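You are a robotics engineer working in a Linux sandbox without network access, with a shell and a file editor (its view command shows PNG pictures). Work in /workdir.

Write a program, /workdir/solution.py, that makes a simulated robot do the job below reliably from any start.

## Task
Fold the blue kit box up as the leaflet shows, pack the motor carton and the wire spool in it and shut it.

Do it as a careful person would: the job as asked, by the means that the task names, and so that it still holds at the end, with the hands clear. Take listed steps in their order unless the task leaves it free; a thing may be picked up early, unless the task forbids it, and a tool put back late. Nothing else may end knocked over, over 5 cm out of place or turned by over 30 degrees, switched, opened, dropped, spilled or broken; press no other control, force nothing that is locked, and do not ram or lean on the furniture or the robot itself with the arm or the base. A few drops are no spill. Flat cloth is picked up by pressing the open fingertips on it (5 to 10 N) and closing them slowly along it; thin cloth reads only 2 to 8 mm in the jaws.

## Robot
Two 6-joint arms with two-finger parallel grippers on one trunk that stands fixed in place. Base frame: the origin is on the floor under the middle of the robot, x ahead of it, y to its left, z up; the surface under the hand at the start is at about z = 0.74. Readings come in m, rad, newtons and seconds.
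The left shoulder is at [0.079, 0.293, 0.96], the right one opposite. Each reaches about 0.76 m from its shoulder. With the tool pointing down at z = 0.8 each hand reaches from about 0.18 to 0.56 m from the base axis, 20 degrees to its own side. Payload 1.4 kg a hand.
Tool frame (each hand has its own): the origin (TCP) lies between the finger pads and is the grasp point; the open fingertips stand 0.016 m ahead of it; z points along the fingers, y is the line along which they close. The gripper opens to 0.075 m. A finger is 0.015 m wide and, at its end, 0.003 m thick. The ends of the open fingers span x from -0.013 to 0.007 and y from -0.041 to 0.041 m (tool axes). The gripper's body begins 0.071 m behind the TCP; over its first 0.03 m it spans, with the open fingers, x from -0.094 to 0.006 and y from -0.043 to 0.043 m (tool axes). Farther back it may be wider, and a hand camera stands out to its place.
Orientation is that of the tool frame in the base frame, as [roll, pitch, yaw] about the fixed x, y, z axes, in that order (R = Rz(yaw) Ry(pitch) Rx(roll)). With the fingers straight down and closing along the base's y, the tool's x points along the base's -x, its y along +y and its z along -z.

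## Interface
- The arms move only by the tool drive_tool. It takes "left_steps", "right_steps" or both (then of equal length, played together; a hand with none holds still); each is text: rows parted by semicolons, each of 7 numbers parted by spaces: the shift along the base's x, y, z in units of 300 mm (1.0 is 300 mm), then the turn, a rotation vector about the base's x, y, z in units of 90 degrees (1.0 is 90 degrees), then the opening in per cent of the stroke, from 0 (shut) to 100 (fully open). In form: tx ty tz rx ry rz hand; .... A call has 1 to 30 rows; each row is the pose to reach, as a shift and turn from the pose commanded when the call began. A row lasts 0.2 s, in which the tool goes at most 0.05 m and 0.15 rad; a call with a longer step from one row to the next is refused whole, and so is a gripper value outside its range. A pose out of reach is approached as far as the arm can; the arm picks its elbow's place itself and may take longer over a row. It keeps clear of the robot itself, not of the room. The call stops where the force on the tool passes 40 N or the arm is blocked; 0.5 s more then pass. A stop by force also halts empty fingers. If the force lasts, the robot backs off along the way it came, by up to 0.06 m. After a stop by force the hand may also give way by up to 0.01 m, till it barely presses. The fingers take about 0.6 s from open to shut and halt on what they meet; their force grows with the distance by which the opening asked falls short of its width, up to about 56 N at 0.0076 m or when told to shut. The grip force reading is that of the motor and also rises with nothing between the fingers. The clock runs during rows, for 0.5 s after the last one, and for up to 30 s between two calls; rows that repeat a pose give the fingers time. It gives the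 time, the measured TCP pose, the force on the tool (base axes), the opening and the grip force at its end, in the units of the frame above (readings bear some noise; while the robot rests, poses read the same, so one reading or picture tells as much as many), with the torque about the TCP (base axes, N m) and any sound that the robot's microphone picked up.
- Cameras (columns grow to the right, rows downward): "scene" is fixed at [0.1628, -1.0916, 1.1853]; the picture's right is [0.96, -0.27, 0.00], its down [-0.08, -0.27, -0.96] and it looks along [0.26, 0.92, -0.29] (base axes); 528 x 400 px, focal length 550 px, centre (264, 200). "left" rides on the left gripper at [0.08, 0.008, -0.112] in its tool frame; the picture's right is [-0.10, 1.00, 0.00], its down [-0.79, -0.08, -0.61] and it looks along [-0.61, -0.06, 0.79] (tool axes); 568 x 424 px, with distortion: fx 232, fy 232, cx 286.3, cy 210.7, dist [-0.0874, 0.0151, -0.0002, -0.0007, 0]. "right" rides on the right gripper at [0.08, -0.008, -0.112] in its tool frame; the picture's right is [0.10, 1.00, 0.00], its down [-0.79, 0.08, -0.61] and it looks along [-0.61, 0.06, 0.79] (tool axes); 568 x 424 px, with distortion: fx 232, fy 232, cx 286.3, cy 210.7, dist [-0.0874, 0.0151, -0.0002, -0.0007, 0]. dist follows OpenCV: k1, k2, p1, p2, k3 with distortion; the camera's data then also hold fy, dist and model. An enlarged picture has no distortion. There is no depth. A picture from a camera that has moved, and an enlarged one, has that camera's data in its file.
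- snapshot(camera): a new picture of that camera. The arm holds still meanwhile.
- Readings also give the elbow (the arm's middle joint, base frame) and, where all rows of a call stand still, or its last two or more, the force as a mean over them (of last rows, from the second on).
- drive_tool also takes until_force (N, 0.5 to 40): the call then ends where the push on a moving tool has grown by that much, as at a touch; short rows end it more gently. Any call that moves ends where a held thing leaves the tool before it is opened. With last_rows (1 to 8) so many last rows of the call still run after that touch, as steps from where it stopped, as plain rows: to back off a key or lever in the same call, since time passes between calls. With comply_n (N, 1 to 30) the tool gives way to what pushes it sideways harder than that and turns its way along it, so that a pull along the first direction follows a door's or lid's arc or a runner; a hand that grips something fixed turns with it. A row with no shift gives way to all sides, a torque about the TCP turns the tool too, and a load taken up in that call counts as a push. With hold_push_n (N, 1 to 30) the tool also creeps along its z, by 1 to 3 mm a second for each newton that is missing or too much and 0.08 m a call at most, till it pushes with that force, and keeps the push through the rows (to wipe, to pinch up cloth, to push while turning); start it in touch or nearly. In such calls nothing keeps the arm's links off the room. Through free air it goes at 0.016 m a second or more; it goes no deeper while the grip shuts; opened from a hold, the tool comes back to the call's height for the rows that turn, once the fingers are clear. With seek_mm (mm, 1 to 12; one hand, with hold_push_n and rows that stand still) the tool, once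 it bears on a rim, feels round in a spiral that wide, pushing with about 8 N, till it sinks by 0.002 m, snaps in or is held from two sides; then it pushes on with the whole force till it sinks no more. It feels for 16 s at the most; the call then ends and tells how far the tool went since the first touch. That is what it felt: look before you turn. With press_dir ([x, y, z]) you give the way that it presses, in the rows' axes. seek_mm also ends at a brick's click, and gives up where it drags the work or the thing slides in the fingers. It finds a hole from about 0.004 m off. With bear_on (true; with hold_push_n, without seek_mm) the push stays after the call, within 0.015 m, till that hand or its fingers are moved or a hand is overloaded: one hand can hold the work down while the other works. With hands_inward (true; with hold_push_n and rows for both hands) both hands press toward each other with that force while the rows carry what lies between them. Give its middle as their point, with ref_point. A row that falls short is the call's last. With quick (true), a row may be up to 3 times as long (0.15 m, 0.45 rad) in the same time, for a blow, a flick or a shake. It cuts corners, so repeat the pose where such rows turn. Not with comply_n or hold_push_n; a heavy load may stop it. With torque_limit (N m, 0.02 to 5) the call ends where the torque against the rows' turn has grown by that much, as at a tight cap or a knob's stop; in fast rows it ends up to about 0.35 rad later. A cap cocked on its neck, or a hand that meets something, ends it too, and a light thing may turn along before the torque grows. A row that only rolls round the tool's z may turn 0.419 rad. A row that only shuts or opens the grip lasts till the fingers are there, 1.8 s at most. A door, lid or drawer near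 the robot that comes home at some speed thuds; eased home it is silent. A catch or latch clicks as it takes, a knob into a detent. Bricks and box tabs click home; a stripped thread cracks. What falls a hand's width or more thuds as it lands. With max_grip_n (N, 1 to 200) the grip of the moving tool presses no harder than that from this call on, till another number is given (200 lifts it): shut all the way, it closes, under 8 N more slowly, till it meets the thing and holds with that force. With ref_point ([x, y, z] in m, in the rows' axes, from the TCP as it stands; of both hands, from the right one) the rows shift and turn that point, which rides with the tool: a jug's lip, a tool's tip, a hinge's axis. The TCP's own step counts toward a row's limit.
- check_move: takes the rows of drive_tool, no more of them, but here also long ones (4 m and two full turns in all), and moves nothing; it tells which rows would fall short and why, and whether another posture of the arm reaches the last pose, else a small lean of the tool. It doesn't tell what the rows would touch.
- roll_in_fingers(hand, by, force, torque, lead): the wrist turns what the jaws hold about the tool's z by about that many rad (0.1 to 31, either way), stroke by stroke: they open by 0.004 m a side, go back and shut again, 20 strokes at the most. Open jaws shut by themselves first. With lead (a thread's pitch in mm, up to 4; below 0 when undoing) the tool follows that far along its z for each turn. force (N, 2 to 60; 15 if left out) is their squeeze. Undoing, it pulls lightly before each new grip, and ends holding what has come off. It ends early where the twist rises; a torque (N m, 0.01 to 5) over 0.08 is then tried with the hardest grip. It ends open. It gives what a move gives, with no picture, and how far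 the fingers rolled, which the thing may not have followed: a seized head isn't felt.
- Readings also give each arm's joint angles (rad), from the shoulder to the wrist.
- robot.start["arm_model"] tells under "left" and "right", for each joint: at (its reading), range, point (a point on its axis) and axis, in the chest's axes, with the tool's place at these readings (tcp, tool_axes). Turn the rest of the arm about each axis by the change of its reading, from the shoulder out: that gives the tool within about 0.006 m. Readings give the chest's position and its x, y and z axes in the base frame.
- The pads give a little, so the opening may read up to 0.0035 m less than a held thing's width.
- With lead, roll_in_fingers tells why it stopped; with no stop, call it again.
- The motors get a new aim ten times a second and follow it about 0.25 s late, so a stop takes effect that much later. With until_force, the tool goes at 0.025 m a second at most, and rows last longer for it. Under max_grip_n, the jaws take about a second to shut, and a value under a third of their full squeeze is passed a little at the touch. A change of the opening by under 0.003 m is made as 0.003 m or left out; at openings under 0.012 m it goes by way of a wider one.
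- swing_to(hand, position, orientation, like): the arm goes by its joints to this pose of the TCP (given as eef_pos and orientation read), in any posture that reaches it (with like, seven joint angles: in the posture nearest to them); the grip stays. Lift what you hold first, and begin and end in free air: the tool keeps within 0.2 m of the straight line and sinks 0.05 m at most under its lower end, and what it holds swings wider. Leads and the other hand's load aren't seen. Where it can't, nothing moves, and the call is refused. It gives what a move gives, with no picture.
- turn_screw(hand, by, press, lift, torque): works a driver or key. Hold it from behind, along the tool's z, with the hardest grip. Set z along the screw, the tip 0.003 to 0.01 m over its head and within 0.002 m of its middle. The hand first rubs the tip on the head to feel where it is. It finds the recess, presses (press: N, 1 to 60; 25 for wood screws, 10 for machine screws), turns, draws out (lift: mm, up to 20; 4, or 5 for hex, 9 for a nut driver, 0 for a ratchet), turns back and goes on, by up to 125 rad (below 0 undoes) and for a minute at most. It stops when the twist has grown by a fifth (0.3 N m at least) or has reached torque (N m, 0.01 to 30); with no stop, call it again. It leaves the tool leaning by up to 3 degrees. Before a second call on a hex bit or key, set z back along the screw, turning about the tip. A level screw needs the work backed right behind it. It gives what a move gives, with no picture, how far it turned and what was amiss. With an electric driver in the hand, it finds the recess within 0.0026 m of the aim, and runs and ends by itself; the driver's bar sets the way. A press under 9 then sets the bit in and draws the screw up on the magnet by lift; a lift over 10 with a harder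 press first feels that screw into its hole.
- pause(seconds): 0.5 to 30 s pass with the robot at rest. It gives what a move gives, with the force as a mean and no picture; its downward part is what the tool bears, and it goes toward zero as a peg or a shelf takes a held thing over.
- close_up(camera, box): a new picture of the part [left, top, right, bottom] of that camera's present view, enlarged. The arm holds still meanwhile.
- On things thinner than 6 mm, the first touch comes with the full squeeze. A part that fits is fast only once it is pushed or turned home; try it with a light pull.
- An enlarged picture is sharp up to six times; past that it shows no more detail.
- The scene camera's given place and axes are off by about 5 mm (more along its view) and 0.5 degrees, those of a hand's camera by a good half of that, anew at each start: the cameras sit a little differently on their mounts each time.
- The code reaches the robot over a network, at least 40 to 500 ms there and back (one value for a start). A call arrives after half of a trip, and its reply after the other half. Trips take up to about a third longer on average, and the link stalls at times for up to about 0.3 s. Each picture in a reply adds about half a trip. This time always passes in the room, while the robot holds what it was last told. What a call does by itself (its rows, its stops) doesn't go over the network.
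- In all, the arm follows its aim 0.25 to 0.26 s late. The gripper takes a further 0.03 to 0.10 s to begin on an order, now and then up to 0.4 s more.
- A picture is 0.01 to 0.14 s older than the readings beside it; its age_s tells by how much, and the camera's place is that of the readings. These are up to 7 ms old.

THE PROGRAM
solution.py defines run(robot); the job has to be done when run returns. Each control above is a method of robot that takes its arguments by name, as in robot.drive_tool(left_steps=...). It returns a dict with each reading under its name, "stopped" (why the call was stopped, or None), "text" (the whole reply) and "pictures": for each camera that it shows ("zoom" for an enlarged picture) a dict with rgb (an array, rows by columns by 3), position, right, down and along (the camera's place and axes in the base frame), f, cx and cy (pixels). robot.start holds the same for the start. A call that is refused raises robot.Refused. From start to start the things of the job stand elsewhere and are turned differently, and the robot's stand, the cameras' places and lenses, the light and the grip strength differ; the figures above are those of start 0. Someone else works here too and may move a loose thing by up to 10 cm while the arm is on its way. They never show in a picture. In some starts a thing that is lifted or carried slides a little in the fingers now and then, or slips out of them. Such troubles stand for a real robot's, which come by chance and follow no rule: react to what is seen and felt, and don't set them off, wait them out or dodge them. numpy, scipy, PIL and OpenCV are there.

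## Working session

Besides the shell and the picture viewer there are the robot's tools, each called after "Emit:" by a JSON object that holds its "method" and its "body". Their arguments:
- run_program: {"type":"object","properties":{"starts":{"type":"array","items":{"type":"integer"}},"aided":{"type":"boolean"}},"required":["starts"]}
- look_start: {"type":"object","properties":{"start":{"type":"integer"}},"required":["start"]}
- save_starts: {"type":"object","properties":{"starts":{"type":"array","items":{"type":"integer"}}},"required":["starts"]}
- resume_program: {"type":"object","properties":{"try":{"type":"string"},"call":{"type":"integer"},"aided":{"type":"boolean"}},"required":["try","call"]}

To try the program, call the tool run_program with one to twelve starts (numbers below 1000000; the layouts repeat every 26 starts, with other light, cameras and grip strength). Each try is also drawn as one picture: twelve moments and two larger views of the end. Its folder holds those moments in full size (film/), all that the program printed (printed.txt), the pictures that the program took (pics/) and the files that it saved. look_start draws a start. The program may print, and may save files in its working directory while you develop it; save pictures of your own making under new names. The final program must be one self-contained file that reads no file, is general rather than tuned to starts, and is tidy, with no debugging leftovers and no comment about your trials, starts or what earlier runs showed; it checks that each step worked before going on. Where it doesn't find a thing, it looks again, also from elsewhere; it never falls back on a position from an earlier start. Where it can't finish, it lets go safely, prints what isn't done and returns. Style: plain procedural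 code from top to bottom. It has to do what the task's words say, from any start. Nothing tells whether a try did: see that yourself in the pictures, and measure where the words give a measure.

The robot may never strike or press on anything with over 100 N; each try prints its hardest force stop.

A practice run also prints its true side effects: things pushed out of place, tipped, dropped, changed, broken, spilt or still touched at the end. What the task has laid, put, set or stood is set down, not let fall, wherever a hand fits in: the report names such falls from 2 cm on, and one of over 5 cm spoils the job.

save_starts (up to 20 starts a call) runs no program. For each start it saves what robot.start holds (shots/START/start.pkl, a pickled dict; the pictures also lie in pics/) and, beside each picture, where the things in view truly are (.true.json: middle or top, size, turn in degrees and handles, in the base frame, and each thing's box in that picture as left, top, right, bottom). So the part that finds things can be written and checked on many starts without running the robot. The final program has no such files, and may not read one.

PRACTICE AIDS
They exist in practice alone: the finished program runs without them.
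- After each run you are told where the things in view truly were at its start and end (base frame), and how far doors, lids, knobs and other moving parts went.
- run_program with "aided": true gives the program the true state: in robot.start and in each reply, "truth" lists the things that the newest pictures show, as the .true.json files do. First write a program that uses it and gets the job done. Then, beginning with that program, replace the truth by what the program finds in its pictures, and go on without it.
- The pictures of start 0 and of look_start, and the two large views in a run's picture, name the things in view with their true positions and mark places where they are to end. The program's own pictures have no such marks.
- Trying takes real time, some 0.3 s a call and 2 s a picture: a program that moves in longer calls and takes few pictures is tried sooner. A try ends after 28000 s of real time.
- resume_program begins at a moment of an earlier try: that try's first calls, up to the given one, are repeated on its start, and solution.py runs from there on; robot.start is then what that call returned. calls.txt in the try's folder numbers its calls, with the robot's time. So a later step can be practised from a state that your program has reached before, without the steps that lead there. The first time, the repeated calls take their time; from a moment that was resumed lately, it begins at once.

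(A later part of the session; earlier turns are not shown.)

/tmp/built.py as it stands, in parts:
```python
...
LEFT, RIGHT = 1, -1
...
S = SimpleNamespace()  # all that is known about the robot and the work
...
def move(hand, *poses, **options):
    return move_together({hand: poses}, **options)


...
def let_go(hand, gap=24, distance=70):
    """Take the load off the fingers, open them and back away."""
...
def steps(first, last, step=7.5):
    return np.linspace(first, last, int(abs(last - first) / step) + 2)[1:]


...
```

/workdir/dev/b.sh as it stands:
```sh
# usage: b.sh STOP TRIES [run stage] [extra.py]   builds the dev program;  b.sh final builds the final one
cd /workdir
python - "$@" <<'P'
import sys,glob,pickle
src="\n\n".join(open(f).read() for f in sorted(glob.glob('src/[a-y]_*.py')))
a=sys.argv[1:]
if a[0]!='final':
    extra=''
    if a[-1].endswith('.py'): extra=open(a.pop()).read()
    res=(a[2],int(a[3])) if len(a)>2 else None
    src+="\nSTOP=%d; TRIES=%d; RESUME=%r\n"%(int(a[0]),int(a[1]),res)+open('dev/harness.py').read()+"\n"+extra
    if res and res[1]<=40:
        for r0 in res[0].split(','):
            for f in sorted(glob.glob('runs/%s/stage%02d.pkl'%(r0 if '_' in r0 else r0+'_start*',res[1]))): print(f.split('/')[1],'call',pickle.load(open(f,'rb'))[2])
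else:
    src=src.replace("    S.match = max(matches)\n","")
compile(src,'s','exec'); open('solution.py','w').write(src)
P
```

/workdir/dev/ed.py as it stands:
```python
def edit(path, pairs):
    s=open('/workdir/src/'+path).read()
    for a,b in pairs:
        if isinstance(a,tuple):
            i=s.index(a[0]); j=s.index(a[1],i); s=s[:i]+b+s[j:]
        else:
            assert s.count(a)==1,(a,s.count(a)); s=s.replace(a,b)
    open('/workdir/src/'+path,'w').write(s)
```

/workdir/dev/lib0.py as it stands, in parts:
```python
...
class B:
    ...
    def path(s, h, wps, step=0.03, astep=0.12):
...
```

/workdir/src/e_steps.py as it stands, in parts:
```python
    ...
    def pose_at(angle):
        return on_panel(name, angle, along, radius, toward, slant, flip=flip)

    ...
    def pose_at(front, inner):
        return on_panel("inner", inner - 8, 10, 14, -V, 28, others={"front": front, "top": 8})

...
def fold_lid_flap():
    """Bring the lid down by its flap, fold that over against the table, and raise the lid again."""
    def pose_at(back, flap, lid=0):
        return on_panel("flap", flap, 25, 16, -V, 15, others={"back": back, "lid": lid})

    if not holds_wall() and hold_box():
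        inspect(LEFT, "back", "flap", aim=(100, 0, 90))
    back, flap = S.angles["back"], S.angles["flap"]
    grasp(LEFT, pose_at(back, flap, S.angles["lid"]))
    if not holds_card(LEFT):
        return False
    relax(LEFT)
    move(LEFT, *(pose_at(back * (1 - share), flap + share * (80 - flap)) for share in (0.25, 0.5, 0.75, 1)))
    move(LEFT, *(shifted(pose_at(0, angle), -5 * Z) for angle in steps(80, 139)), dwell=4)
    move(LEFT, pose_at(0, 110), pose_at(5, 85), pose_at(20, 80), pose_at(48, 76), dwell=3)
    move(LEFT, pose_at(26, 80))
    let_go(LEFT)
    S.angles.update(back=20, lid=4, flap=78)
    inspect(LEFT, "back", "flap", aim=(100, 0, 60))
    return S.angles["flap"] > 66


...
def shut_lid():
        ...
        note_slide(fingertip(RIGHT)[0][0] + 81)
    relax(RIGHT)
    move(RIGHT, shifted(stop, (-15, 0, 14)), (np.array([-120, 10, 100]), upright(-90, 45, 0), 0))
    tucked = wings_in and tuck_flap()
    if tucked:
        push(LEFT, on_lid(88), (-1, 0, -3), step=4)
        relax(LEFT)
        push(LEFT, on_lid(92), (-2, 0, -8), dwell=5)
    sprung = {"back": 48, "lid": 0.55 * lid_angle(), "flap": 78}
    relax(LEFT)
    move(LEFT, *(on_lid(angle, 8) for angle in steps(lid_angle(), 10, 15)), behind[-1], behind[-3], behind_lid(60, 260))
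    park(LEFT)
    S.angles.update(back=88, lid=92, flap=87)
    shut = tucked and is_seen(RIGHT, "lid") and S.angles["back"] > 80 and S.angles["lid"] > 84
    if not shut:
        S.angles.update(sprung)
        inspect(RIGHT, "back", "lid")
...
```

```bash
cd /workdir; cat src/d_moves.py; cat dev/harness.py
```

```text
# ---------------------------------------------------------------- handling

SHOULDERS = {LEFT: np.array([60, 300]), RIGHT: np.array([60, -300])}
WALL_GRIP = np.array([-73.4, 10, 15]), upright(-90), 0


def outward(hand, point):
    """The heading and the distance of a point, in base axes, from this hand's shoulder."""
    x, y = point[:2] - SHOULDERS[hand]
    return np.degrees(np.arctan2(y, x)), np.hypot(x, y)


def over_table(hand, point, height, wedge=None, gap=0, lean=0):
    """A pose over a point in base axes, leaning as far as the reach demands; `wedge` may be turned half round."""
    heading, distance = outward(hand, np.array(point))
    wedge = heading if wedge is None else heading + wrap(2 * (wedge - heading)) / 2
    axes = upright(wedge, max(lean, (distance - 410) * 0.17), heading)
    return to_box((np.array([*point[:2], TABLE + height]), axes, gap))


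def viewpoint(aim, wedge, lean, towards, distance=280):
    """The pose from which the camera sees a point just clear of the fingers; all is given in base axes."""
    axes = upright(wedge, lean, towards)
    return to_box((aim + axes @ ([-80, 0, 128] - distance * np.array([-0.45, 0, 0.89])), axes, 0))


def is_seen(hand, *unknown, aim=(0, 0, 0), **options):
    """Look at the box from above, and from other places if that fails."""
    rotation, origin = box_frame()
    for wedge, lean, distance in ((0, 20, 280), (-45, 25, 300), (30, 20, 340)):
        travel(hand, viewpoint(origin + rotation @ aim + 50 * hand * V, wedge * hand, lean, -60 * hand, distance))
        if look(hand, *unknown, **options):
            return True
    return False


def inspect(hand, *unknown, **options):
    """Find the box; a panel that shows from nowhere keeps the angle that it should have."""
    if not (is_seen(hand, *unknown, **options) or unknown and is_seen(hand, **options)):
        raise Unfinished("the box is not to be seen")


def hold_down(hand, point, axes=None, force=12):
    """Keep the box in place with one hand, and find it with the other; False if it has been moved meanwhile."""
    press(hand, point, box_frame()[0].T @ upright(0, 22, -72 * hand) if axes is None else axes, force)
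    inspect(-hand)
    return length(fingertip(hand)[0] - point) < 18


def withdraw(hand):
    rise(hand)
    park(hand)


def holds_card(hand):
    return 1 < jaw_gap(hand) < 6


def scoop(hand, name, along, toward, width):
    """Slide the lower finger under a panel whose edge stands a little off the table, and pinch it."""
    def pinch(radius, gap):
        return on_panel(name, 32, along, radius, toward, 25, gap, others={"front": 0, "top": 0})

    def low(radius, height):
        away = PANELS[name].away
        return shifted(pinch(0, 45), 23.7 * (Z * cos(32) - away * sin(32)) + radius * away + (height - 1.5) * Z)

    travel(hand, low(width + 35, 60))
    move(hand, low(width + 22, 20))
    move(hand, low(width + 16, 0), step=10)
    move(hand, low(width + 16, 5.5))
    settle(hand, low(17, 5), 3, (1, 1, 0), step=6)
    relax(hand)
    normal = Z * cos(32) - PANELS[name].away * sin(32)
    move(hand, *(shifted(pinch(14, gap), gap / 2 * normal) for gap in (34, 22, 10, 0)), dwell=0.6)
    return holds_card(hand)


def grasp(hand, pose, gap=40, distance=70, force=200):
    """Come along the fingers with open jaws, and shut them at a pose."""
    pose = shifted(pose, gap=gap)
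    travel(hand, backed(pose, distance))
    settle(hand, pose, 3)
    set_jaws(hand, 0, 1, max_grip_n=force)


def let_go(hand, gap=24, distance=70):
    """Take the load off the fingers, open them and back away."""
    relax(hand)
    pose = shifted(fingertip(hand), gap=S.arm[hand].command[2])
    move(hand, pose)
    set_jaws(hand, gap, 0.4, max_grip_n=200)
    move(hand, backed(shifted(pose, gap=gap), distance))


def steps(first, last, step=7.5):
    return np.linspace(first, last, int(abs(last - first) / step) + 2)[1:]


def overfold(hand, name, pose_at, first, last, rest, sink=0, parting_push=None):
    """Swing a pinched panel too far, wait until its crease has set, and let it go where it should rest."""
    move(hand, *(shifted(pose_at(angle), -sink * Z) for angle in steps(first, last)), dwell=4)
    move(hand, *(pose_at(angle) for angle in steps(last, rest)))
    if parting_push is not None:
        relax(hand)
        push(hand, shifted(fingertip(hand), gap=0), parting_push)
    let_go(hand)
    S.angles[name] = rest


def carried(pose, place, share=1):
    """A pose that is fixed to the box, when that has gone a share of the way to a place in base axes."""
    return to_box(to_base(pose, S.state[-3:] + share * (np.array(place) - S.state[-3:])))


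def pitched(pose, angle):
    """A pose that is fixed to the box, when that is tipped forward over its front edge."""
    return shifted(swung(pose, turn(V, -angle), -77 * U), -angle / 6 * Z)


def is_at(place, distance, angle):
    return length(S.state[-3:-1] - place[:2]) < distance and abs(S.state[-1] - place[2]) < angle


def note_slide(distance):
    S.state[-3:-1] += distance * box_frame()[0][:2, 0]


def drag_blank(place):
    """Drag the flat blank with a fingertip on each of its sides."""
    spots = {hand: (np.array([-55, 108 * hand, CARD]), np.eye(3), 0) for hand in HAND}
    axes = {hand: over_table(hand, to_base(spots[hand])[0], 0, lean=10)[1] for hand in HAND}
    for hand in HAND:
        press(hand, spots[hand][0], axes[hand], 7)
    way = place - S.state[-3:]
    count = int(max(length(way[:2]) / 10, abs(way[2]) / 5)) + 1
    for share in np.minimum(1, np.arange(1, count + 3) / count):
        there = S.state[-3:] + way * [min(1, 1.5 * share), min(1, 1.5 * share), share]
        poses = {hand: [(carried(spots[hand], there)[0], axes[hand], 0)] for hand in HAND}
        for hand, arm in S.arm.items():
            ahead = poses[hand][0][0] - fingertip(hand)[0]
            arm.push = box_frame()[0] @ np.r_[4.5 * ahead[:2] / max(10, length(ahead[:2])), -7]
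        move_together(poses, step=8)
    for hand in HAND:
        relax(hand)
    move_together({hand: [shifted(fingertip(hand), height * Z, 0) for height in (2, 70)] for hand in HAND})
    S.state[-3:] = place


def carry_by_side(place, pitch=0):
    """Take the box to a place by its raised right side, and tip it forward on the way."""
    def pose_at(angle, part):
        return pitched(on_panel("right side", angle, -10, 16, U, 12), part * pitch)

    angle = S.angles["right side"]
    grasp(RIGHT, pose_at(angle, 0))
    if holds_card(RIGHT):
        relax(RIGHT)
        way = ((0.37, 0), (0.67, 0.1), (0.74, 0.3), (0.74, 0.5), (0.74, 0.7), (0.81, 0.85), (1, 1))
        poses = [carried(pose_at(angle + share * (95 - angle), part), place, share) for part, share in way]
        move(RIGHT, *poses)
        correct(RIGHT, poses[-1], (1, 1, 0))
        S.state[-3:] = place
        move(RIGHT, pose_at(95, 1), dwell=2)
        move(RIGHT, *(pose_at(95, part) for part in (0.55, 0.25, 0)))
    let_go(RIGHT, 40)


def holds_wall():
    return 7 < jaw_gap(RIGHT) < 13


def take_box(place):
    """Grip the locked front wall, slide the box to a place and hold it there; a hard grip would lever the tabs out."""
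    grasp(RIGHT, WALL_GRIP, distance=85, force=20)
    if not holds_wall():
        return False
    relax(RIGHT)
    move(RIGHT, shifted(WALL_GRIP, 2 * Z))
    settle(RIGHT, shifted(carried(WALL_GRIP, place), 2 * Z), 4, (1, 1, 0), step=20)
    S.state[-3:] = place
    move(RIGHT, shifted(WALL_GRIP, -14 * Z))
    return holds_wall()


def station(hand, place, *unknown, distance=22, angle=8):
    """Find the box with this hand's camera, and bring it to a place if it is not there."""
    for _ in range(6):
        inspect(hand, *unknown)
        if is_at(place, distance, angle):
            return
        for other in HAND:
            park(other)
        if "front" in S.locked:
            take_box(place)
            let_go(RIGHT, 40, 85)
        elif S.angles["right side"] > 40:
            carry_by_side(place)
        else:
            drag_blank(place)
        park(-hand)
    raise Unfinished("the box does not come within reach")


def locate(name):
    """Find an item, first where it was seen last and then all over its side of the table."""
    hand = ITEMS[name].hand
    spots = [(x, y * hand) for x, y in ((430, 260), (430, 130), (430, 390), (530, 230), (330, 260), (480, 0))]
    for spot in [S.items[name][:2]] + spots if name in S.items else spots:
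        travel(hand, backed(over_table(hand, spot, 0, gap=STROKE), 150))
        place = find_item(hand, name, spot, 170)
        if place is not None:
            S.items[name] = place
            return
    raise Unfinished(f"the {name} is not to be seen")


def holds_item(name):
    return abs(jaw_gap(ITEMS[name].hand) - ITEMS[name].width) < 7


def pick(name):
    """Take an item from the table, after a last look from right above it."""
    hand = ITEMS[name].hand
    locate(name)
    for _ in range(4):
        expected = S.items[name]
        wedge = expected[2] if name == "carton" else None
        travel(hand, backed(over_table(hand, expected, 5, wedge, STROKE), 125))
        place = find_item(hand, name, expected, 120)
        if place is None:
            locate(name)
            continue
        S.items[name] = place
        if length(place[:2] - expected[:2]) < 15:
            pose = over_table(hand, place, 5, place[2] if name == "carton" else None, STROKE)
            settle(hand, backed(pose, 40), 3)
            move(hand, pose, step=15)
            if fingertip(hand)[0][2] < 15:
                set_jaws(hand, 0, 1, max_grip_n=20)
                if holds_item(name):
                    return True
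            let_go(hand, STROKE)
    return False


def put(name, *way):
    """Carry the held item along a way and set it down at the last pose; False if it slipped out."""
    hand = ITEMS[name].hand
    relax(hand)
    for pose in [shifted(fingertip(hand), 14 * Z, 0), *way[:-1]]:
        settle(hand, pose, 4, step=22)
        if not holds_item(name):
            break
    else:
        move(hand, way[-1], step=10)
    held = holds_item(name)
    S.items[name] = to_base(fingertip(hand))[0]
    let_go(hand, min(STROKE, ITEMS[name].width + 20), 90)
    return held
# ---- dev harness
import pickle, time, sys, traceback
np.set_printoptions(precision=1, suppress=True, linewidth=220)
_LOG = open('log.txt', 'w'); _T = {}; _N = [0]
_SH = {'left side':'sL','right side':'sR','left front ear':'feL','right front ear':'feR','left back ear':'beL','right back ear':'beR','front':'fr','top':'top','inner':'in','back':'bk','flap':'flap','lid':'lid','left wing':'wL','right wing':'wR'}
_TN = {'front wall':'front','wall top':'top','inner wall':'inner','back wall':'back','lid flap':'flap','left lid wing':'left wing','right lid wing':'right wing'}
def say(*a): print(*a, file=_LOG, flush=True)
class _Robot:
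    def __init__(s, r): s.r = r; s.start = r.start; s.Refused = r.Refused; s.up(r.start)
    def up(s, rep):
        for t in rep.get('truth', []): _T[t['name']] = t
        _T['fresh'] = [t['name'] for t in rep.get('truth', [])]
    def __getattr__(s, k):
        def f(**kw):
            _N[0] += 1; rep = getattr(s.r, k)(**kw); s.up(rep)
            if k == 'drive_tool':
                odd = [l for l in rep['text'].split('\n') if ': [' not in l and not l.startswith(('time','left_','right_','truth','stops so far'))] + ([rep['stopped'][:90]] if rep['stopped'] and 'stopped in' not in rep['text'] else [])
                if odd: say('   !', _N[0], ' | '.join(odd)[:200])
            return rep
        return f
def _true():
    A = {_TN.get(k[13:], k[13:]): t['now'] for k, t in _T.items() if k != 'fresh' and 'now' in t and k in _T['fresh']}
    t = _T.get('blue kit box')
    return (None, A, 0) if t is None else (np.r_[np.array(t['centre'][:2]) * 1e3, wrap(t['yaw'] + 90)], A, t['tilt'])
def _state():
    p, A, tilt = _true()
    if p is None: return ''
    d = p - S.state[-3:] - getattr(S, 'off', 0); d[:2] = (box_frame()[0].T @ np.r_[d[:2], 0])[:2]
    last = getattr(S, 'lastA', {}); ch = {k: a for k, a in A.items() if abs(a - last.get(k, 0)) >= 1.5}; S.lastA = {**last, **ch}
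    return 'box(%.0f,%.0f,%.0f,t%.0f) ' % (*d, tilt) + ' '.join('%s=%.0f' % (_SH[k], a) for k, a in ch.items())
sys.path.insert(0, '/workdir/dev'); from coll import clearance
def _gap():
    g = clearance(forward, joints(LEFT), joints(RIGHT)); return 'GAP %.0f' % g if g < 0 else ''
_mt = move_together
def move_together(paths, **o):
    low = {h: min(inverse(h, *motor_pose(h, p, joints(h))[0][:2], joints(h))[1] for p in ps[-1:] + ps[:1]) for h, ps in paths.items()}
    ok = _mt(paths, **o)
    for h, ps in paths.items():
        say(' ', _N[0], HAND[h][0], '%.0f %.0f %.0f' % tuple(ps[-1][0]), '> %.0f %.0f %.0f' % tuple(fingertip(h)[0]), 'b%.0f,%.0f,%.0f' % tuple(box_frame()[0].T @ S.arm[h].bias) if length(S.arm[h].bias) > 0 else '',
            'F%.0f,%.0f,%.0f' % tuple(box_frame()[0].T @ reading(h, 'force')), 'g%.0f' % jaw_gap(h), _state(), '' if ok else 'CUT', 'REACH %.2f' % low[h] if low[h] < 0.04 else '', _gap())
    return ok
_tr = travel
def travel(h, pose, **o):
    mg = inverse(h, *motor_pose(h, pose)[0][:2])[1]; ok = _tr(h, pose, **o)
    say(' ', _N[0], HAND[h][0], 'travel %.0f %.0f %.0f' % tuple(pose[0]), '> %.0f %.0f %.0f' % tuple(fingertip(h)[0]), _state(), '' if ok else 'CUT', 'REACH %.2f' % mg if mg < 0.04 else '', _gap())
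    return ok
_dr = drive; _CALLS = open('calls.pkl', 'wb')
def drive(*a, **o):
    ok = _dr(*a, **o); pickle.dump((_N[0], pickle.dumps({k: v for k, v in vars(S).items() if k != 'robot'})), _CALLS); _CALLS.flush(); return ok
_sj = set_jaws
def set_jaws(h, gap, *a, **o):
    ok = _sj(h, gap, *a, **o); say(' ', _N[0], HAND[h][0], 'jaws %.0f > %.1f' % (gap, jaw_gap(h)), _state()); return ok
_mb = match_box; _F = []
def match_box(*a):
    f = _mb(*a); _F.append('%d/%.2f%s' % (f.count, f.quality, '' if f.trusted else '?')); return f
_lk = look
def look(h, *unknown, **o):
    _F.clear(); n = _N[0] + 1; keep = {k: v for k, v in vars(S).items() if k != 'robot'}
    keep = pickle.dumps((keep, h, unknown, o, n)); t0 = time.process_time()
    ok = _lk(h, *unknown, **o); p, A, tilt = _true(); e = ''
    pickle.dump((keep, p, A), _LOOKS); _LOOKS.flush()
    if p is not None:
        if o.get('moved') == 0.1: S.off = p - S.state[-3:]
        e = 'err %s ' % (S.state[-3:] - p + getattr(S, 'off', 0)) + ' '.join('%s %.0f/%.0f' % (_SH[k], S.angles[k], a) for k, a in A.items() if abs(S.angles[k] - a) > 3 or k in unknown)
    else: e = ' '.join('%s %.0f' % (_SH[k], S.angles[k]) for k in unknown)
    say('LOOK', n, HAND[h][0], *_F, 'ok' if ok else 'FAILED', S.state[-3:], e, 'cpu%.1f' % (time.process_time() - t0))
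    return ok
_fi = find_item
def find_item(h, name, *a):
    r = _fi(h, name, *a); t = _T.get('motor carton' if name == 'carton' else 'wire spool')
    say('ITEM', _N[0], name, r, '%.2f c%.2f' % (S.match[0], S.match[4]), 'true %s z%.0f t%s' % (np.r_[np.array(t['centre'][:2]) * 1e3, t['yaw']] - getattr(S, 'off', 0), t['centre'][2] * 1e3, t['tilt']) if t else '')
    return r
def zoom(point=(0, 0, 30), size=350):
    c = S.scene; d = to_base((np.array(point, float), np.eye(3), 0))[0] / 1e3 - c['position']; z = d @ c['along']
    u = c['cx'] + c['f'] * (d @ c['right']) / z; v = c['cy'] + c['f'] * (d @ c['down']) / z; w = c['f'] * size / 1e3 / z / 2; hh = w * 400 / 528
    S.robot.close_up(camera='scene', box=[int(max(0, u - w)), int(max(0, v - hh)), int(min(528, u + w)), int(min(400, v + hh))])
_LOOKS = open('looks.pkl', 'wb')
def run(robot):
    r = _Robot(robot); first = 0; t0 = time.time()
    global RESUME
    if RESUME and '_' not in RESUME[0]:
        import glob
        def far(d):
            try: k = pickle.load(open(d + '/stage%02d.pkl' % RESUME[1], 'rb'))[0]['reply']
            except OSError: return 1e9
            return abs(k['time'] - robot.start['time']) + 100 * sum(np.abs(np.subtract(k[h + '_joint angles'], robot.start[h + '_joint angles'])).sum() for h in ('left', 'right'))
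        RESUME = (min((d for r0 in RESUME[0].split(',') for d in glob.glob('/workdir/runs/%s_start*' % r0)), key=far).split('/')[-1], RESUME[1]); print('from', RESUME)
    if RESUME:
        if RESUME[1] > 40:
            f = open('/workdir/runs/%s/calls.pkl' % RESUME[0], 'rb')
            while _N[0] != RESUME[1]: _N[0], keep = pickle.load(f)
            keep = pickle.loads(keep); first = STOP - 1; STEPS[first] = ('exp', exp)
        else: keep, first, _N[0] = pickle.load(open('/workdir/runs/%s/stage%02d.pkl' % RESUME, 'rb'))
        vars(S).update(keep); S.robot = r
        if not hasattr(S, 'locked'):
            S.locked = {'base'}
            if S.clicks: S.angles.update({'front': 90, 'top': 80, 'inner': 99, 'left side': 90, 'right side': 90, 'left front ear': 90, 'right front ear': 90}); S.locked |= {'front', 'top', 'inner', 'left side', 'right side', 'left front ear', 'right front ear'}
        for a in S.arm.values(): vars(a).setdefault('push', np.zeros(3)); vars(a).setdefault('adrift', True)
        S.reply = {**S.reply, **{k: v for k, v in robot.start.items() if k.startswith(('left', 'right'))}}
    else:
        begin(r); S.scene = {k: v for k, v in robot.start['pictures']['scene'].items() if k != 'rgb'}
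        S.reply = {k: v for k, v in S.reply.items() if k != 'pictures'}
    summary = []
    for number, (text, step) in list(enumerate(STEPS))[first:STOP]:
        pickle.dump(({k: v for k, v in vars(S).items() if k != 'robot'}, number, _N[0]), open('stage%02d.pkl' % number, 'wb'))
        say('#### stage', number, text, 'call', _N[0], 'top %.1f' % _true()[1].get('top', 0), 'time', S.reply['time'], 'real %.0f' % (time.time() - t0)); tries = [0]
        def counted():
            tries[0] += 1
            if tries[0] > 1: say('#### again', number, 'call', _N[0])
            if tries[0] > TRIES: raise Unfinished('dev limit')
            return step()
        try: done = attempt(counted)
        except Exception as e:
            say(traceback.format_exc()); print('stage', number, repr(e)[:150]); done = False
        if tries[0] > 1: summary.append('%d x%d' % (number, tries[0]))
        if not done: print('FAILED stage', number, text, 'call', _N[0]); break
    else:
        number += 1
        pickle.dump(({k: v for k, v in vars(S).items() if k != 'robot'}, number, _N[0]), open('stage%02d.pkl' % number, 'wb'))
    say('#### end', number, 'call', _N[0], 'time', S.reply['time'], 'real %.0f' % (time.time() - t0))
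    print('end', number, 'calls', _N[0], 'retries', summary)
```

```bash
cd /workdir; cat src/c_see.py; cat dev/lg.sh dev/ang.py dev/tk.py
```

```text
# ---------------------------------------------------------------- seeing

def project(picture, points):
    """Pixels of points given in the camera's axes."""
    x, y = (points[..., i] / np.maximum(points[..., 2], 1) for i in range(2))
    k1, k2, p1, p2 = picture["dist"][:4]
    square = np.minimum(x * x + y * y, 4)
    radial = 1 + k1 * square + k2 * square * square
    x, y = (x * radial + 2 * p1 * x * y + p2 * (square + 2 * x * x),
            y * radial + 2 * p2 * x * y + p1 * (square + 2 * y * y))
    return np.stack([picture["cx"] + picture["f"] * x, picture["cy"] + picture["f"] * y], -1) - 0.5


def rays(picture, pixels):
    flat = (np.asarray(pixels, float) + 0.5 - [picture["cx"], picture["cy"]]) / picture["f"]
    flat = cv2.undistortPointsIter(flat.reshape(-1, 1, 2), np.eye(3), np.array(picture["dist"], float),
                                   None, None, (cv2.TERM_CRITERIA_COUNT, 12, 0))
    return np.insert(flat.reshape(-1, 2), 2, 1, 1)


def sample(image, pixels, outside=0):
    pixels = pixels.astype("f4")
    return cv2.remap(image, pixels[..., 0], pixels[..., 1], cv2.INTER_LINEAR, borderValue=outside)


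def hand_hulls(gap):
    """Convex pieces of a gripper in tool axes, each given by sections of (z, least x, most x, least y, most y)."""
    pieces = [[(z, -95, 9, -45, 45) for z in (-58, -85)], [(z, -75, -14, -30, 30) for z in (-80, -200)]]
    for side in (1, -1):
        inner = side * gap / 2
        finger = [(z, x, 7, inner, inner + side * thick) for z, x, thick in
                  ((17, -8, 3), (-10, -34, 7), (-45, -70, 24), (-66, -95, 25))]
        pieces += [finger[i:i + 2] for i in range(3)]
    return [np.array([(x, y, z) for z, *span in piece for x in span[:2] for y in span[2:]]) for piece in pieces]


def camera_pose(hand, picture, errors):
    """The true axes and place of the camera that took a picture, in base axes."""
    arm = S.arm[hand]
    axes, place = camera_frame(picture)
    tool = axes @ arm.camera_axes.T
    shift, rotation = pose_error(hand, joints(hand), errors)
    mounted = rotation @ tool @ from_rotvec(errors[9:12])
    return (mounted @ arm.camera_axes,
            place - tool @ arm.camera + shift + rotation @ tool @ errors[6:9] + mounted @ arm.camera)


def take_picture(hand):
    """A picture with its measures of blue and the mask of what the two grippers hide."""
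    picture = dict(S.robot.snapshot(camera=HAND[hand])["pictures"][HAND[hand]])
    rgb = picture["rgb"].astype("f4")
    blue = rgb @ np.float32([-0.25, -0.75, 1])
    picture["blue"] = cv2.GaussianBlur(blue, (0, 0), 0.6)
    picture["share"] = cv2.GaussianBlur(blue, (0, 0), 0.8) / (cv2.GaussianBlur(rgb[..., 2], (0, 0), 0.8) + 12)
    picture["hidden"] = hidden = np.zeros(blue.shape, "f4")
    axes, place = camera_pose(hand, picture, S.state[ERRORS[hand]])
    for other in HAND:
        tip, tool, gap = to_base(fingertip(other))
        for hull in hand_hulls(gap):
            points = (hull[:, None] + (hull - hull[:, None]) * np.linspace(0, 1, 5)[:, None, None, None]).reshape(-1, 3)
            points = ((points - TIP) @ tool.T + tip - place) @ axes
            points = points[(points[:, 2] > 10) & (length(points[:, :2]) < 2 * points[:, 2])]
            if len(points) > 2:
                outline = cv2.convexHull(np.round(project(picture, points)).astype(np.int32))
                cv2.fillPoly(hidden, [outline], 1)
                cv2.polylines(hidden, [outline], True, 1, 8)
    return picture


def box_in_camera(hand, picture, state):
    axes, place = camera_pose(hand, picture, state[ERRORS[hand]])
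    rotation, origin = box_frame(state[-3:])
    return axes.T @ rotation, axes.T @ (origin - place)


def cast(angles, origin, directions):
    """The panel that each ray meets first, and whether it meets one of its printed faces."""
    nearest, number = np.full(len(directions), np.inf), np.full(len(directions), -1)
    on_face = np.zeros(len(directions), bool)
    for i, (panel, (rotation, shift)) in enumerate(zip(PANELS.values(), fold(angles).values())):
        start, way = rotation.T @ (origin - shift), directions @ rotation
        normals = np.vstack([Z, -Z, np.insert(panel.normals, 2, 0, 1)])
        slope = way @ normals.T + 1e-12
        depth = (np.r_[CARD / 2, CARD / 2, panel.offsets] - normals @ start) / slope
        entries = np.where(slope < 0, depth, -np.inf)
        entry = entries.max(1)
        hit = (entry > 0) & (entry < np.minimum(nearest, np.where(slope > 0, depth, np.inf).min(1)))
        face = entries.argmax(1) < 2
        for slot in [] if panel.parent else SLOTS:
            spot = (start + way * entry[:, None])[:, :2]
            face &= ~((spot > slot.min(0)) & (spot < slot.max(0))).all(1)
        nearest[hit], number[hit], on_face[hit] = entry[hit], i, face[hit]
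    return number, on_face


def visible_rims(picture, rotation, shift, angles, chosen=slice(None)):
    """Rim points where blue should meet something else: their place, pixel, outward direction and panel."""
    samples = RIM_SAMPLES[chosen]
    numbers, faces = samples[:, 0].astype(int), samples[:, 1:2]
    points, axes = folded_points(angles, numbers, np.c_[samples[:, 2:4], faces * CARD / 2])
    eye, seen = -rotation.T @ shift, points @ rotation.T + shift
    pixels = project(picture, seen)
    facing = ((eye - points) * axes[:, :, 2] * faces).sum(1) > 0.12 * length(seen)
    keep = (facing & (length(seen[:, :2]) < 1.9 * seen[:, 2]) & (pixels > 3).all(1)
            & (pixels < np.array(picture["blue"].shape[::-1]) - 4).all(1))
    points, pixels, numbers, faces = points[keep], pixels[keep], numbers[keep], faces[keep]
    if not keep.any():
        return points, pixels, pixels, numbers
    rims = np.einsum("nij,nj->ni", axes[keep, :, :2], samples[keep, 4:])
    along = project(picture, (points + rims) @ rotation.T + shift) - pixels
    outward = along[:, ::-1] * [-1, 1] * faces / (length(along)[:, None] + 1e-9)
    probes = np.vstack([pixels + distance * outward for distance in (-1.2, 0.6, 1.6)])
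    met, on_face = (part.reshape(3, -1) for part in cast(angles, eye, rays(picture, probes) @ rotation))
    keep = (met[0] == numbers) & on_face[0] & ~on_face[1:].any(0) & (sample(picture["hidden"], pixels[None])[0] == 0)
    return points[keep], pixels[keep], outward[keep], numbers[keep]


def find_rims(picture, pixels, outward, reach):
    """How far outward from each pixel the blue really ends, and whether such an edge was found."""
    steps = np.arange(-reach - 2, reach + 2.1, 0.5)
    lines = pixels[:, None] + steps[:, None] * outward[:, None]
    blue, share = sample(picture["blue"], lines), sample(picture["share"], lines)
    hidden = sample(picture["hidden"], lines, 1)
    drop, inside = blue[:, 2:-6] - blue[:, 6:-2], share[:, :-8]
    good = (inside > 0.2) & (np.minimum(share[:, 8:], share[:, 6:-2]) < 0.6 * inside) & (drop > 4)
    good &= (hidden[:, 8:] + hidden[:, :-8] == 0) & (drop >= np.roll(drop, 1, 1)) & (drop > np.roll(drop, -1, 1))
    score = good * np.minimum(drop / np.maximum(blue[:, :-8], 8), 0.7) / (1 + (steps[4:-4] / reach) ** 2)
    row, best = np.arange(len(pixels)), score[:, 1:-1].argmax(1) + 1
    before, peak, after = (drop[row, best + i] for i in (-1, 0, 1))
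    offset = 0.25 * (after - before) / np.maximum(2 * peak - before - after, 1e-3)
    return steps[4:-4][best] + np.clip(offset, -0.5, 0.5), score[row, best] > 0.1


def hangs_on(name):
    """Which of the panels move with this one."""
    return np.array([name in panel.chain for panel in PANELS.values()])


def fit_box(picture, rotation, shift, angles, spread, free, reaches):
    """Fit the box's pose in the camera, and the angles of the `free` panels, to the rims in a picture.

    `spread` is the covariance of the pose beforehand; `free` gives the spread of each angle.
    """
    angles, change = dict(angles), np.zeros(6 + len(free))
    prior = np.diag(np.r_[np.zeros(6), 1 / np.radians(list(free.values())) ** 2])
    prior[:6, :6] = np.linalg.inv(spread)
    for reach in reaches:
        points, pixels, outward, numbers = visible_rims(picture, rotation, shift, angles)
        if len(points) < 20:
            return SimpleNamespace(count=0, quality=0, change=change[:6])
        offsets, found = find_rims(picture, pixels, outward, reach)
        slope = np.stack([((project(picture, (points + axis) @ rotation.T + shift) - pixels) * outward).sum(1)
                          for axis in (U, V, Z)], 1)
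        columns, places = [slope, np.cross(points, slope)], fold(angles)
        for name in free:
            panel, (axes, origin) = PANELS[name], places[name]
            motion = np.cross(axes @ panel.axis, points - axes @ panel.point - origin)
            columns.append((hangs_on(name)[numbers] * (motion * slope).sum(1))[:, None])
        jacobian, step = np.hstack(columns), np.zeros(len(change))
        for i in range(6):
            misfit = (offsets - jacobian @ step) / max(0.7, 0.5 * reach * 0.7 ** i)
            weights = found / ((1 + misfit ** 2) * max(1, reach / 3)) ** 2
            information = jacobian.T @ (jacobian * weights[:, None]) + prior
            step = np.linalg.solve(information, jacobian.T @ (weights * offsets) - prior @ change)
        rotation, shift, change = rotation @ from_rotvec(step[3:6]), shift + rotation @ step[:3], change + step
        angles.update({name: angles[name] + np.degrees(bend) for name, bend in zip(free, step[6:])})
    matched = found & (np.abs(offsets - jacobian @ step) < 1.2)
    return SimpleNamespace(rotation=rotation, shift=shift, angles=angles, change=change[:6], count=matched.sum(),
                           quality=matched.mean(), matched=matched, numbers=numbers,
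                           spread=np.linalg.inv(information)[:6, :6])


def scan_angle(picture, fit, name):
    """The angle at which a panel, with all that hangs on it, best matches the rims and the blue of the picture."""
    chosen = hangs_on(name)[RIM_SAMPLES[:, 0].astype(int)]
    grid = 6 * np.argwhere(picture["hidden"][::6, ::6] == 0)
    blue, ways = picture["share"][tuple(grid.T)] > 0.2, rays(picture, grid[:, ::-1]) @ fit.rotation
    tried, scores = np.arange(-12, 100, 3.0), []
    for angle in tried:
        angles = {**fit.angles, name: angle}
        _, pixels, outward, _ = visible_rims(picture, fit.rotation, fit.shift, angles, chosen)
        found = find_rims(picture, pixels, outward, 3)[1] if len(pixels) else np.zeros(0)
        wrong = np.sum(blue != (cast(angles, -fit.rotation.T @ fit.shift, ways)[0] >= 0))
        scores.append(np.sum(found - 0.4) - 0.7 * wrong - 0.03 * abs(angle - S.angles[name]))
    return tried[np.argmax(scores)]


def search_box(hand, picture, distance, angle):
    """The place within this distance and angle of the expected one at which the box covers the most blue."""
    points = folded_points(S.angles, FACE_SAMPLES[:, 0], np.insert(FACE_SAMPLES[:, 1:], 2, 0, 1))[0]
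    axes, eye = camera_pose(hand, picture, S.state[ERRORS[hand]])
    blue = np.where(picture["hidden"] > 0, 0.4, picture["share"] > 0.2).astype("f4")
    best = S.state[-3:]
    for step, part in ((16, 3), (4, 1)):
        grid = np.mgrid[-distance:distance + 1:step, -distance:distance + 1:step, :1].reshape(3, -1).T
        candidates = []
        for heading in best[2] + np.arange(-angle, angle + 0.1, step / 2.5):
            rotation, origin = box_frame([*best[:2], heading])
            seen = ((points[::part] @ rotation.T + origin - eye) @ axes + (grid @ axes)[:, None]).astype("f4")
            scores = sample(blue, project(picture, seen), 0.4).mean(1)
            candidates.append((scores.max(), *(origin + grid[scores.argmax()])[:2], heading))
        best, distance, angle = np.array(max(candidates)[1:]), 20, 8
    return best


def match_box(hand, picture, place, moved, tipped, unknown):
    """Fit the box to a picture, starting from a place; gives the fit and the filter's state after it."""
    state, covariance = np.r_[S.state[:-3], place], S.covariance.copy()
    covariance[-3:, -3:] += np.diag([moved, moved, moved / 2.5]) ** 2
    rotation, shift = box_in_camera(hand, picture, state)
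    jacobian = np.zeros((6, len(state)))
    for i in np.r_[ERRORS[hand], 44:47]:
        moved_rotation, moved_shift = box_in_camera(hand, picture, state + 1e-4 * (np.arange(47) == i))
        jacobian[:, i] = np.r_[rotation.T @ (moved_shift - shift), to_rotvec(rotation.T @ moved_rotation)] / 1e-4
    noise = np.array([0.6, 0.6, 0.45, 0.0025, 0.0025, 0.0025]) + tipped * np.array([0, 0, 1.5, 0.017, 0.017, 0])
    spread = jacobian @ covariance @ jacobian.T + np.diag(noise ** 2)
    free = {name: 8 if abs(angle) > 3 else 2 for name, angle in S.angles.items() if name not in S.locked}
    fit = fit_box(picture, rotation, shift, S.angles, spread, free, (24, 16, 10, 6, 4, 3, 2))
    for name in unknown:
        if fit.count:
            fit.angles.update({other: S.angles[other] for other, panel in PANELS.items() if name in panel.chain})
            fit.angles[name], change = scan_angle(picture, fit, name), fit.change
            fit = fit_box(picture, fit.rotation, fit.shift, fit.angles, spread, free, (9, 6, 4, 3, 2))
            fit.change = fit.change + change
    gain = covariance @ jacobian.T @ np.linalg.inv(spread)
    fit.trusted = fit.count > 60 and fit.quality > 0.5 and fit.change @ np.linalg.solve(spread, fit.change) < 40
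    for name in unknown if fit.trusted else ():
        matched = fit.matched[hangs_on(name)[fit.numbers]]
        fit.trusted &= matched.sum() >= max(7, 0.45 * len(matched))
    if fit.trusted:
        fit.state, fit.covariance = state + gain @ fit.change, covariance - gain @ (spread - fit.spread) @ gain.T
    return fit


def look(hand, *unknown, moved=10, tipped=0.3, distance=130, angle=45):
    """Find the box in this hand's picture; that also refines the arm's errors and the panels' angles.

    The box may have moved by about `moved`, and tipped by `tipped`; the `unknown` panels may be at any angle.
    """
    picture = take_picture(hand)
    fit = match_box(hand, picture, S.state[-3:], moved, tipped, unknown)
    if not fit.trusted or fit.quality < 0.7:
        other = match_box(hand, picture, search_box(hand, picture, distance, angle), 25, tipped, unknown)
        if other.trusted and (not fit.trusted or other.count > 1.15 * fit.count):
            fit = other
    if fit.trusted:
        S.state, S.covariance, S.angles = fit.state, fit.covariance, fit.angles
    return fit.trusted


def item_pattern(name, heading):
    """An item's colour measure seen from above, at 2 mm a pixel: a green disc, or a yellow label with a dark stripe."""
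    x, y = np.mgrid[-48:49:2, -48:49:2]
    if name == "spool":
        return np.clip((25.5 - np.hypot(x, y)) / 3, 0, 1).astype("f4")
    along, across = x * cos(heading) + y * sin(heading), y * cos(heading) - x * sin(heading)
    inside = np.clip((1 - np.maximum(np.abs(along) - 35, np.abs(across) - 22.5)) / 2, 0, 1)
    return (inside * np.clip((across + 9) / 2, -1, 1)).astype("f4")


def find_item(hand, name, near, distance, floor=0):
    """Look for an item within a distance of a point; gives its x, y and heading in base axes, or None."""
    picture, item = take_picture(hand), ITEMS[name]
    red, green, blue = cv2.GaussianBlur(picture["rgb"].astype("f4"), (0, 0), 0.7).transpose(2, 0, 1)
    if name == "spool":
        colour = np.clip((green - np.maximum(red, blue)) / (green + 15), 0, 0.4) ** 1.5
    else:
        colour = (green - blue) / (red + 15)
    span = np.arange(-distance - 48, distance + 49, 2)
    grid = np.stack(np.meshgrid(near[0] + span, near[1] + span, TABLE + floor + item.seen_at, indexing="ij"), -1)
    axes, eye = camera_pose(hand, picture, S.state[ERRORS[hand]])
    points = (grid[:, :, 0] - eye) @ axes
    pixels = project(picture, points)
    unseen = (sample(picture["hidden"], pixels, 1) > 0) | (length(points[..., :2]) > 1.8 * points[..., 2])
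    plan = sample(colour, pixels)
    plain = unseen | (sample(picture["share"], pixels) > 0.2)
    plan[plain] = np.median(plan[~plain]) if (~plain).any() else 0
    # An item is whole in view, and stands out in its colour from all that lies around it.
    smooth = cv2.GaussianBlur(plan, (0, 0), 4)
    ring = cv2.circle(np.zeros((71, 71), "u1"), (35, 35), item.ring // 2, 1)
    alone = cv2.dilate(smooth, np.ones((9, 9), "u1")) - cv2.dilate(smooth, ring)
    covered = [cv2.filter2D(unseen.astype("f4"), -1, part / part.sum()) for part in (np.ones((29, 29)), ring)]
    likely = ((alone > item.contrast) & (covered[0] < 0.05) & (covered[1] < 0.25))[24:-24, 24:-24]
    matches = []
    for heading in range(0, 1 if name == "spool" else 360, 4):
        score = cv2.matchTemplate(plan, item_pattern(name, heading), cv2.TM_CCOEFF_NORMED) * likely
        i, j = np.unravel_index(score.argmax(), score.shape)
        matches.append((score[i, j], *grid[i + 24, j + 24, 0, :2], heading, alone[i + 24, j + 24]))
    S.match = max(matches)
    return np.array(max(matches)[1:4]) if max(matches)[0] > item.likeness else None
# lg.sh [run-glob] [from-stage] [to-stage]
d=/workdir/runs/$1; [ -n "$1" -a -d $d ] || d=$(ls -d /workdir/runs/${1:-*}* | tail -1); sed -n "/#### stage ${2:-[0-9]*} /,/#### stage ${3:-99} /p" $d/log.txt | grep -v '^  File\|^    [a-zr~^]\|^      \|^Traceback' | sed 's/  */ /g; s/box(\(-\?[01],\)\{3\}t0)//' | cut -c1-170
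import sys,glob,pickle,re
sys.path.insert(0,'/workdir')
from types import SimpleNamespace
SH = {'left side':'sL','right side':'sR','left front ear':'feL','right front ear':'feR','left back ear':'beL','right back ear':'beR','front':'fr','top':'top','inner':'in','back':'bk','flap':'flap','lid':'lid','left wing':'wL','right wing':'wR'}
stage=int(sys.argv[1])
for pat in sys.argv[2:]:
  for d in sorted(glob.glob('runs/%s*'%pat)):
    try: log=open(d+'/log.txt').read()
    except: continue
    m=re.search(r'#### stage %d .*? call (\d+)'%stage,log)
    if not m: continue
    c=int(m.group(1)); f=open(d+'/looks.pkl','rb'); best=None
    while True:
        try: keep,p,A=pickle.load(f)
        except EOFError: break
        n=pickle.loads(keep)[4]
        if A: best=(n,A)
        if n>c and A: break
    print(d[5:],best[0],' '.join('%s=%.1f'%(SH[k],best[1][k]) for k in SH if k in best[1]))
import sys,glob,re
for d in sorted(sum((glob.glob('runs/%s*'%p) for p in sys.argv[1:]),[])):
    t=open(d+'/log.txt').read()
    if '#### stage 23' not in t: continue
    t=t[t.index('#### stage 23'):]; out=[]; A={}; on=False; box=0
    for l in t.split('\n'):
        A.update(re.findall(r'(\w+)=(-?\d+)',l)); m=re.search(r'box\((-?\d+)',l)
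        if m: box=m.group(1)
        if 'again' in l: out.append('\n      ')
        if re.search(r' r -120 10 100',l): on=True
        elif on and re.search(r' r -1[12]\d ',l): on=False
        if on and re.match(r'\s+\d+ r',l): out.append('%s:%d/%s'%(box,int(A.get('bk',0))+int(A.get('lid',0))-90,A.get('flap','-')))
    print(d[5:],' '.join(out))
```

```bash
cd /workdir; cat > /tmp/e1.py <<'E'
import sys; sys.path.insert(0,'/workdir/dev')
from ed import edit
edit('e_steps.py', [
('''steps(80, 139)), dwell=4)
    move(LEFT, pose_at(0, 110), pose_at(5, 85), pose_at(20, 80), pose_at(48, 76), dwell=3)
    move(LEFT, pose_at(26, 80))
    let_go(LEFT)
    S.angles.update(back=20, lid=4, flap=78)''','''steps(80, 122)), dwell=4)
    move(LEFT, pose_at(0, 105), pose_at(5, 85), pose_at(20, 76), pose_at(48, 70), dwell=3)
    move(LEFT, pose_at(26, 72))
    let_go(LEFT)
    S.angles.update(back=20, lid=6, flap=69)'''),
('S.angles["flap"] > 66','S.angles["flap"] > 55'),
('"flap": 78}','"flap": 70}'),
])
E
python /tmp/e1.py; sh dev/b.sh 24 2 090 19; ls runs | tail -30
```

```text
090_start1 call 454
090_start11 call 440
090_start13 call 431
090_start15 call 464
090_start2 call 472
090_start3 call 448
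090_start5 call 493
090_start8 call 467
086_start17
086_start20
086_start4
086_start6
086_start7
086_start9
087_start10
087_start12
087_start17
087_start20
087_start4
087_start6
087_start7
087_start9
088_start7
089_start6
090_start1
090_start11
090_start13
090_start15
090_start2
090_start3
090_start5
090_start8
091_start1
092_start1
093_start42
093_start44
093_start45
093_start47
```

```bash
cd /workdir; sh dev/lg.sh 090_start5 5 6 | head -60; grep -c "again" runs/090_start*/log.txt runs/087_start*/log.txt; grep "again\|   !" runs/090_start*/log.txt | cut -c1-200 | head -60
```

```text
#### stage 5 fold the right side up call 134 top -0.0 time 214.3 real 117
 135 l travel -65 85 106 > -66 85 111  
LOOK 136 l 310/0.87 ok [408. -1.3 0.6] err [-0.4 -0.2 0. ] sL -6/-0 sR -0/-0 cpu2.6
 137 l travel -10 112 78 > -11 108 80  
 138 l -10 112 11 > -9 110 13 F1,-2,1 g0  
 139 l -10 112 3 > -15 117 2 F-1,1,17 g0  
 140 r travel -67 -84 106 > -63 -85 111  
LOOK 141 r 300/0.86 ok [408. 0. 0.6] err [-0.4 1.2 0. ] cpu0.2
 142 r travel -20 -117 52 > -23 -114 53  
 143 r -20 -107 1 > -17 -109 7 F0,0,4 g75  
 144 r -20 -72 3 > -20 -91 5 F-2,-5,4 g75  
 ! 145 stopped in row 6 (left hand): the force on the tool passed its limit at 40 N (the readings are from after the stop); the commanded pose is now the measured one
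 146 r -20 -112 52 > -20 -38 146 F0,0,1 g75 box(-2,-0,-1,t3) sL=3 CUT 
 147 r -20 -112 97 > -21 -110 96 F4,2,-1 g75 box(-2,-0,-1,t3) 
 149 r travel -67 -84 106 > -66 -86 105 box(-2,-0,-1,t3) 
LOOK 150 r 263/0.79 ok [407.8 0. -0.6] err [ 1.4 0.2 -0.1] cpu0.2
 151 r travel 5 -152 80 > 5 -151 81 box(-1,-0,0,t3) 
 152 r 5 -139 40 > 5 -141 44 F-1,-1,2 g45 box(-1,-0,0,t3) 
 153 r 5 -133 20 > 4 -134 23 F-1,-2,5 g44 box(-1,-0,0,t3) 
 154 r 5 -133 26 > 3 -134 24 F1,-0,2 g45 box(-1,-0,0,t3) 
 155 r 5 -91 25 > 6 -95 24 F-1,-1,2 g45 box(-1,1,0,t4) 
 156 r 5 -91 25 > 6 -90 25 b-1,4,0 F0,-1,-0 g45 box(-1,1,0,t5) sL=5 
 157 r 5 -98 9 > 5 -91 17 F1,2,2 g3 box(-1,-0,0,t4) wL=2 sR=25 
 158 r 5 -55 123 > 2 -53 121 F-1,0,-1 g3 box(-3,19,-1,t39) sL=30 bk=7 sR=30 
 159 l -18 114 85 > -21 117 76 F1,0,-2 g0 box(-3,19,-1,t36) sL=17 bk=2 sR=34 
 161 l travel -81 299 150 > -82 298 148 box(-3,19,-1,t36) 
 162 r 5 -89 17 > 5 -86 21 F-1,-1,2 g3 box(2,1,0,t4) sL=13 bk=-1 sR=73 
 163 r 5 -81 9 > 6 -81 11 F-1,-1,0 g3 box(1,4,0,t1) sR=109 
 164 r 5 -94 16 > 2 -92 14 F-2,0,1 g3 box(-3,-2,0,t2) sR=62 
 165 r 2 -92 14 > 1 -92 14 F-0,-0,2 g3 box(-3,-2,0,t2) 
 166 r jaws 24 > 23.5 box(-3,-3,0,t0) 
 167 r -28 -120 72 > -24 -118 70 F2,1,-1 g24 box(-3,-3,0,t0) 
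 168 r travel -75 -301 150 > -75 -300 151 box(-3,-3,0,t0) 
 169 l travel -67 84 106 > -65 82 108 box(-3,-3,0,t0) 
LOOK 170 l 285/0.94 ok [404.2 -2.3 -0.5] err [-0.2 0.8 -0.1] sL 16/13 sR 62/61 cpu2.3
#### stage 6 fold the left side up call 170 top -0.1 time 282.5 real 167
runs/090_start1/log.txt:2
runs/090_start11/log.txt:0
runs/090_start13/log.txt:0
runs/090_start15/log.txt:0
runs/090_start2/log.txt:1
runs/090_start3/log.txt:0
runs/090_start5/log.txt:0
runs/090_start8/log.txt:1
runs/087_start10/log.txt:2
runs/087_start12/log.txt:4
runs/087_start17/log.txt:1
runs/087_start20/log.txt:2
runs/087_start4/log.txt:1
runs/087_start6/log.txt:2
runs/087_start7/log.txt:2
runs/087_start9/log.txt:2
runs/090_start1/log.txt:   ! 356 heard: click, click
runs/090_start1/log.txt:#### again 23 call 586
runs/090_start1/log.txt:#### again 23 call 620
runs/090_start11/log.txt:   ! 306 stopped in row 1 (right hand): the held thing left the tool; the commanded pose is now the measured one
runs/090_start11/log.txt:   ! 308 stopped in row 3 (right hand): the held thing left the tool; the commanded pose is now the measured one
runs/090_start11/log.txt:   ! 311 stopped in row 2 (right hand): the held thing left the tool; the commanded pose is now the measured one
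runs/090_start11/log.txt:   ! 314 stopped in row 1 (right hand): the held thing left the tool; the commanded pose is now the measured one
runs/090_start11/log.txt:   ! 340 heard: click, click
runs/090_start13/log.txt:   ! 314 stopped in row 1 (right hand): the held thing left the tool; the commanded pose is now the measured one
runs/090_start13/log.txt:   ! 336 heard: click, click
runs/090_start15/log.txt:   ! 334 stopped in row 1 (right hand): the held thing left the tool; the commanded pose is now the measured one
runs/090_start15/log.txt:   ! 337 stopped in row 1 (right hand): the held thing left the tool; the commanded pose is now the measured one
runs/090_start15/log.txt:   ! 342 stopped in row 1 (right hand): the held thing left the tool; the commanded pose is now the measured one
runs/090_start15/log.txt:   ! 366 heard: click, click
runs/090_start2/log.txt:#### again 11 call 286
runs/090_start2/log.txt:   ! 345 stopped in row 1 (right hand): the held thing left the tool; the commanded pose is now the measured one
runs/090_start2/log.txt:   ! 348 stopped in row 1 (right hand): the held thing left the tool; the commanded pose is now the measured one
runs/090_start2/log.txt:   ! 351 stopped in row 2 (right hand): the held thing left the tool; the commanded pose is now the measured one
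runs/090_start2/log.txt:   ! 354 stopped in row 1 (right hand): the held thing left the tool; the commanded pose is now the measured one
runs/090_start2/log.txt:   ! 355 stopped in row 3 (right hand): the held thing left the tool; the commanded pose is now the measured one
runs/090_start2/log.txt:   ! 375 heard: click, click
runs/090_start3/log.txt:   ! 322 stopped in row 1 (right hand): the held thing left the tool; the commanded pose is now the measured one
runs/090_start3/log.txt:   ! 325 stopped in row 1 (right hand): the held thing left the tool; the commanded pose is now the measured one
runs/090_start3/log.txt:   ! 352 heard: click, click
runs/090_start5/log.txt:   ! 145 stopped in row 6 (left hand): the force on the tool passed its limit at 40 N (the readings are from after the stop); the commanded pose is now the measured one
runs/090_start5/log.txt:   ! 334 stopped in row 1 (right hand): the held thing left the tool; the commanded pose is now the measured one
runs/090_start5/log.txt:   ! 338 stopped in row 1 (right hand): the held thing left the tool; the commanded pose is now the measured one
runs/090_start5/log.txt:   ! 342 stopped in row 1 (right hand): the held thing left the tool; the commanded pose is now the measured one
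runs/090_start5/log.txt:   ! 343 stopped in row 1 (right hand): the held thing left the tool; the commanded pose is now the measured one
runs/090_start5/log.txt:   ! 391 heard: click, click
runs/090_start8/log.txt:#### again 8 call 225
runs/090_start8/log.txt:   ! 343 stopped in row 1 (right hand): the held thing left the tool; the commanded pose is now the measured one
runs/090_start8/log.txt:   ! 346 stopped in row 1 (right hand): the held thing left the tool; the commanded pose is now the measured one
runs/090_start8/log.txt:   ! 349 stopped in row 1 (right hand): the held thing left the tool; the commanded pose is now the measured one
runs/090_start8/log.txt:   ! 351 stopped in row 3 (right hand): the held thing left the tool; the commanded pose is now the measured one
runs/090_start8/log.txt:   ! 353 stopped in row 3 (right hand): the held thing left the tool; the commanded pose is now the measured one
runs/090_start8/log.txt:   ! 370 heard: click, click
```

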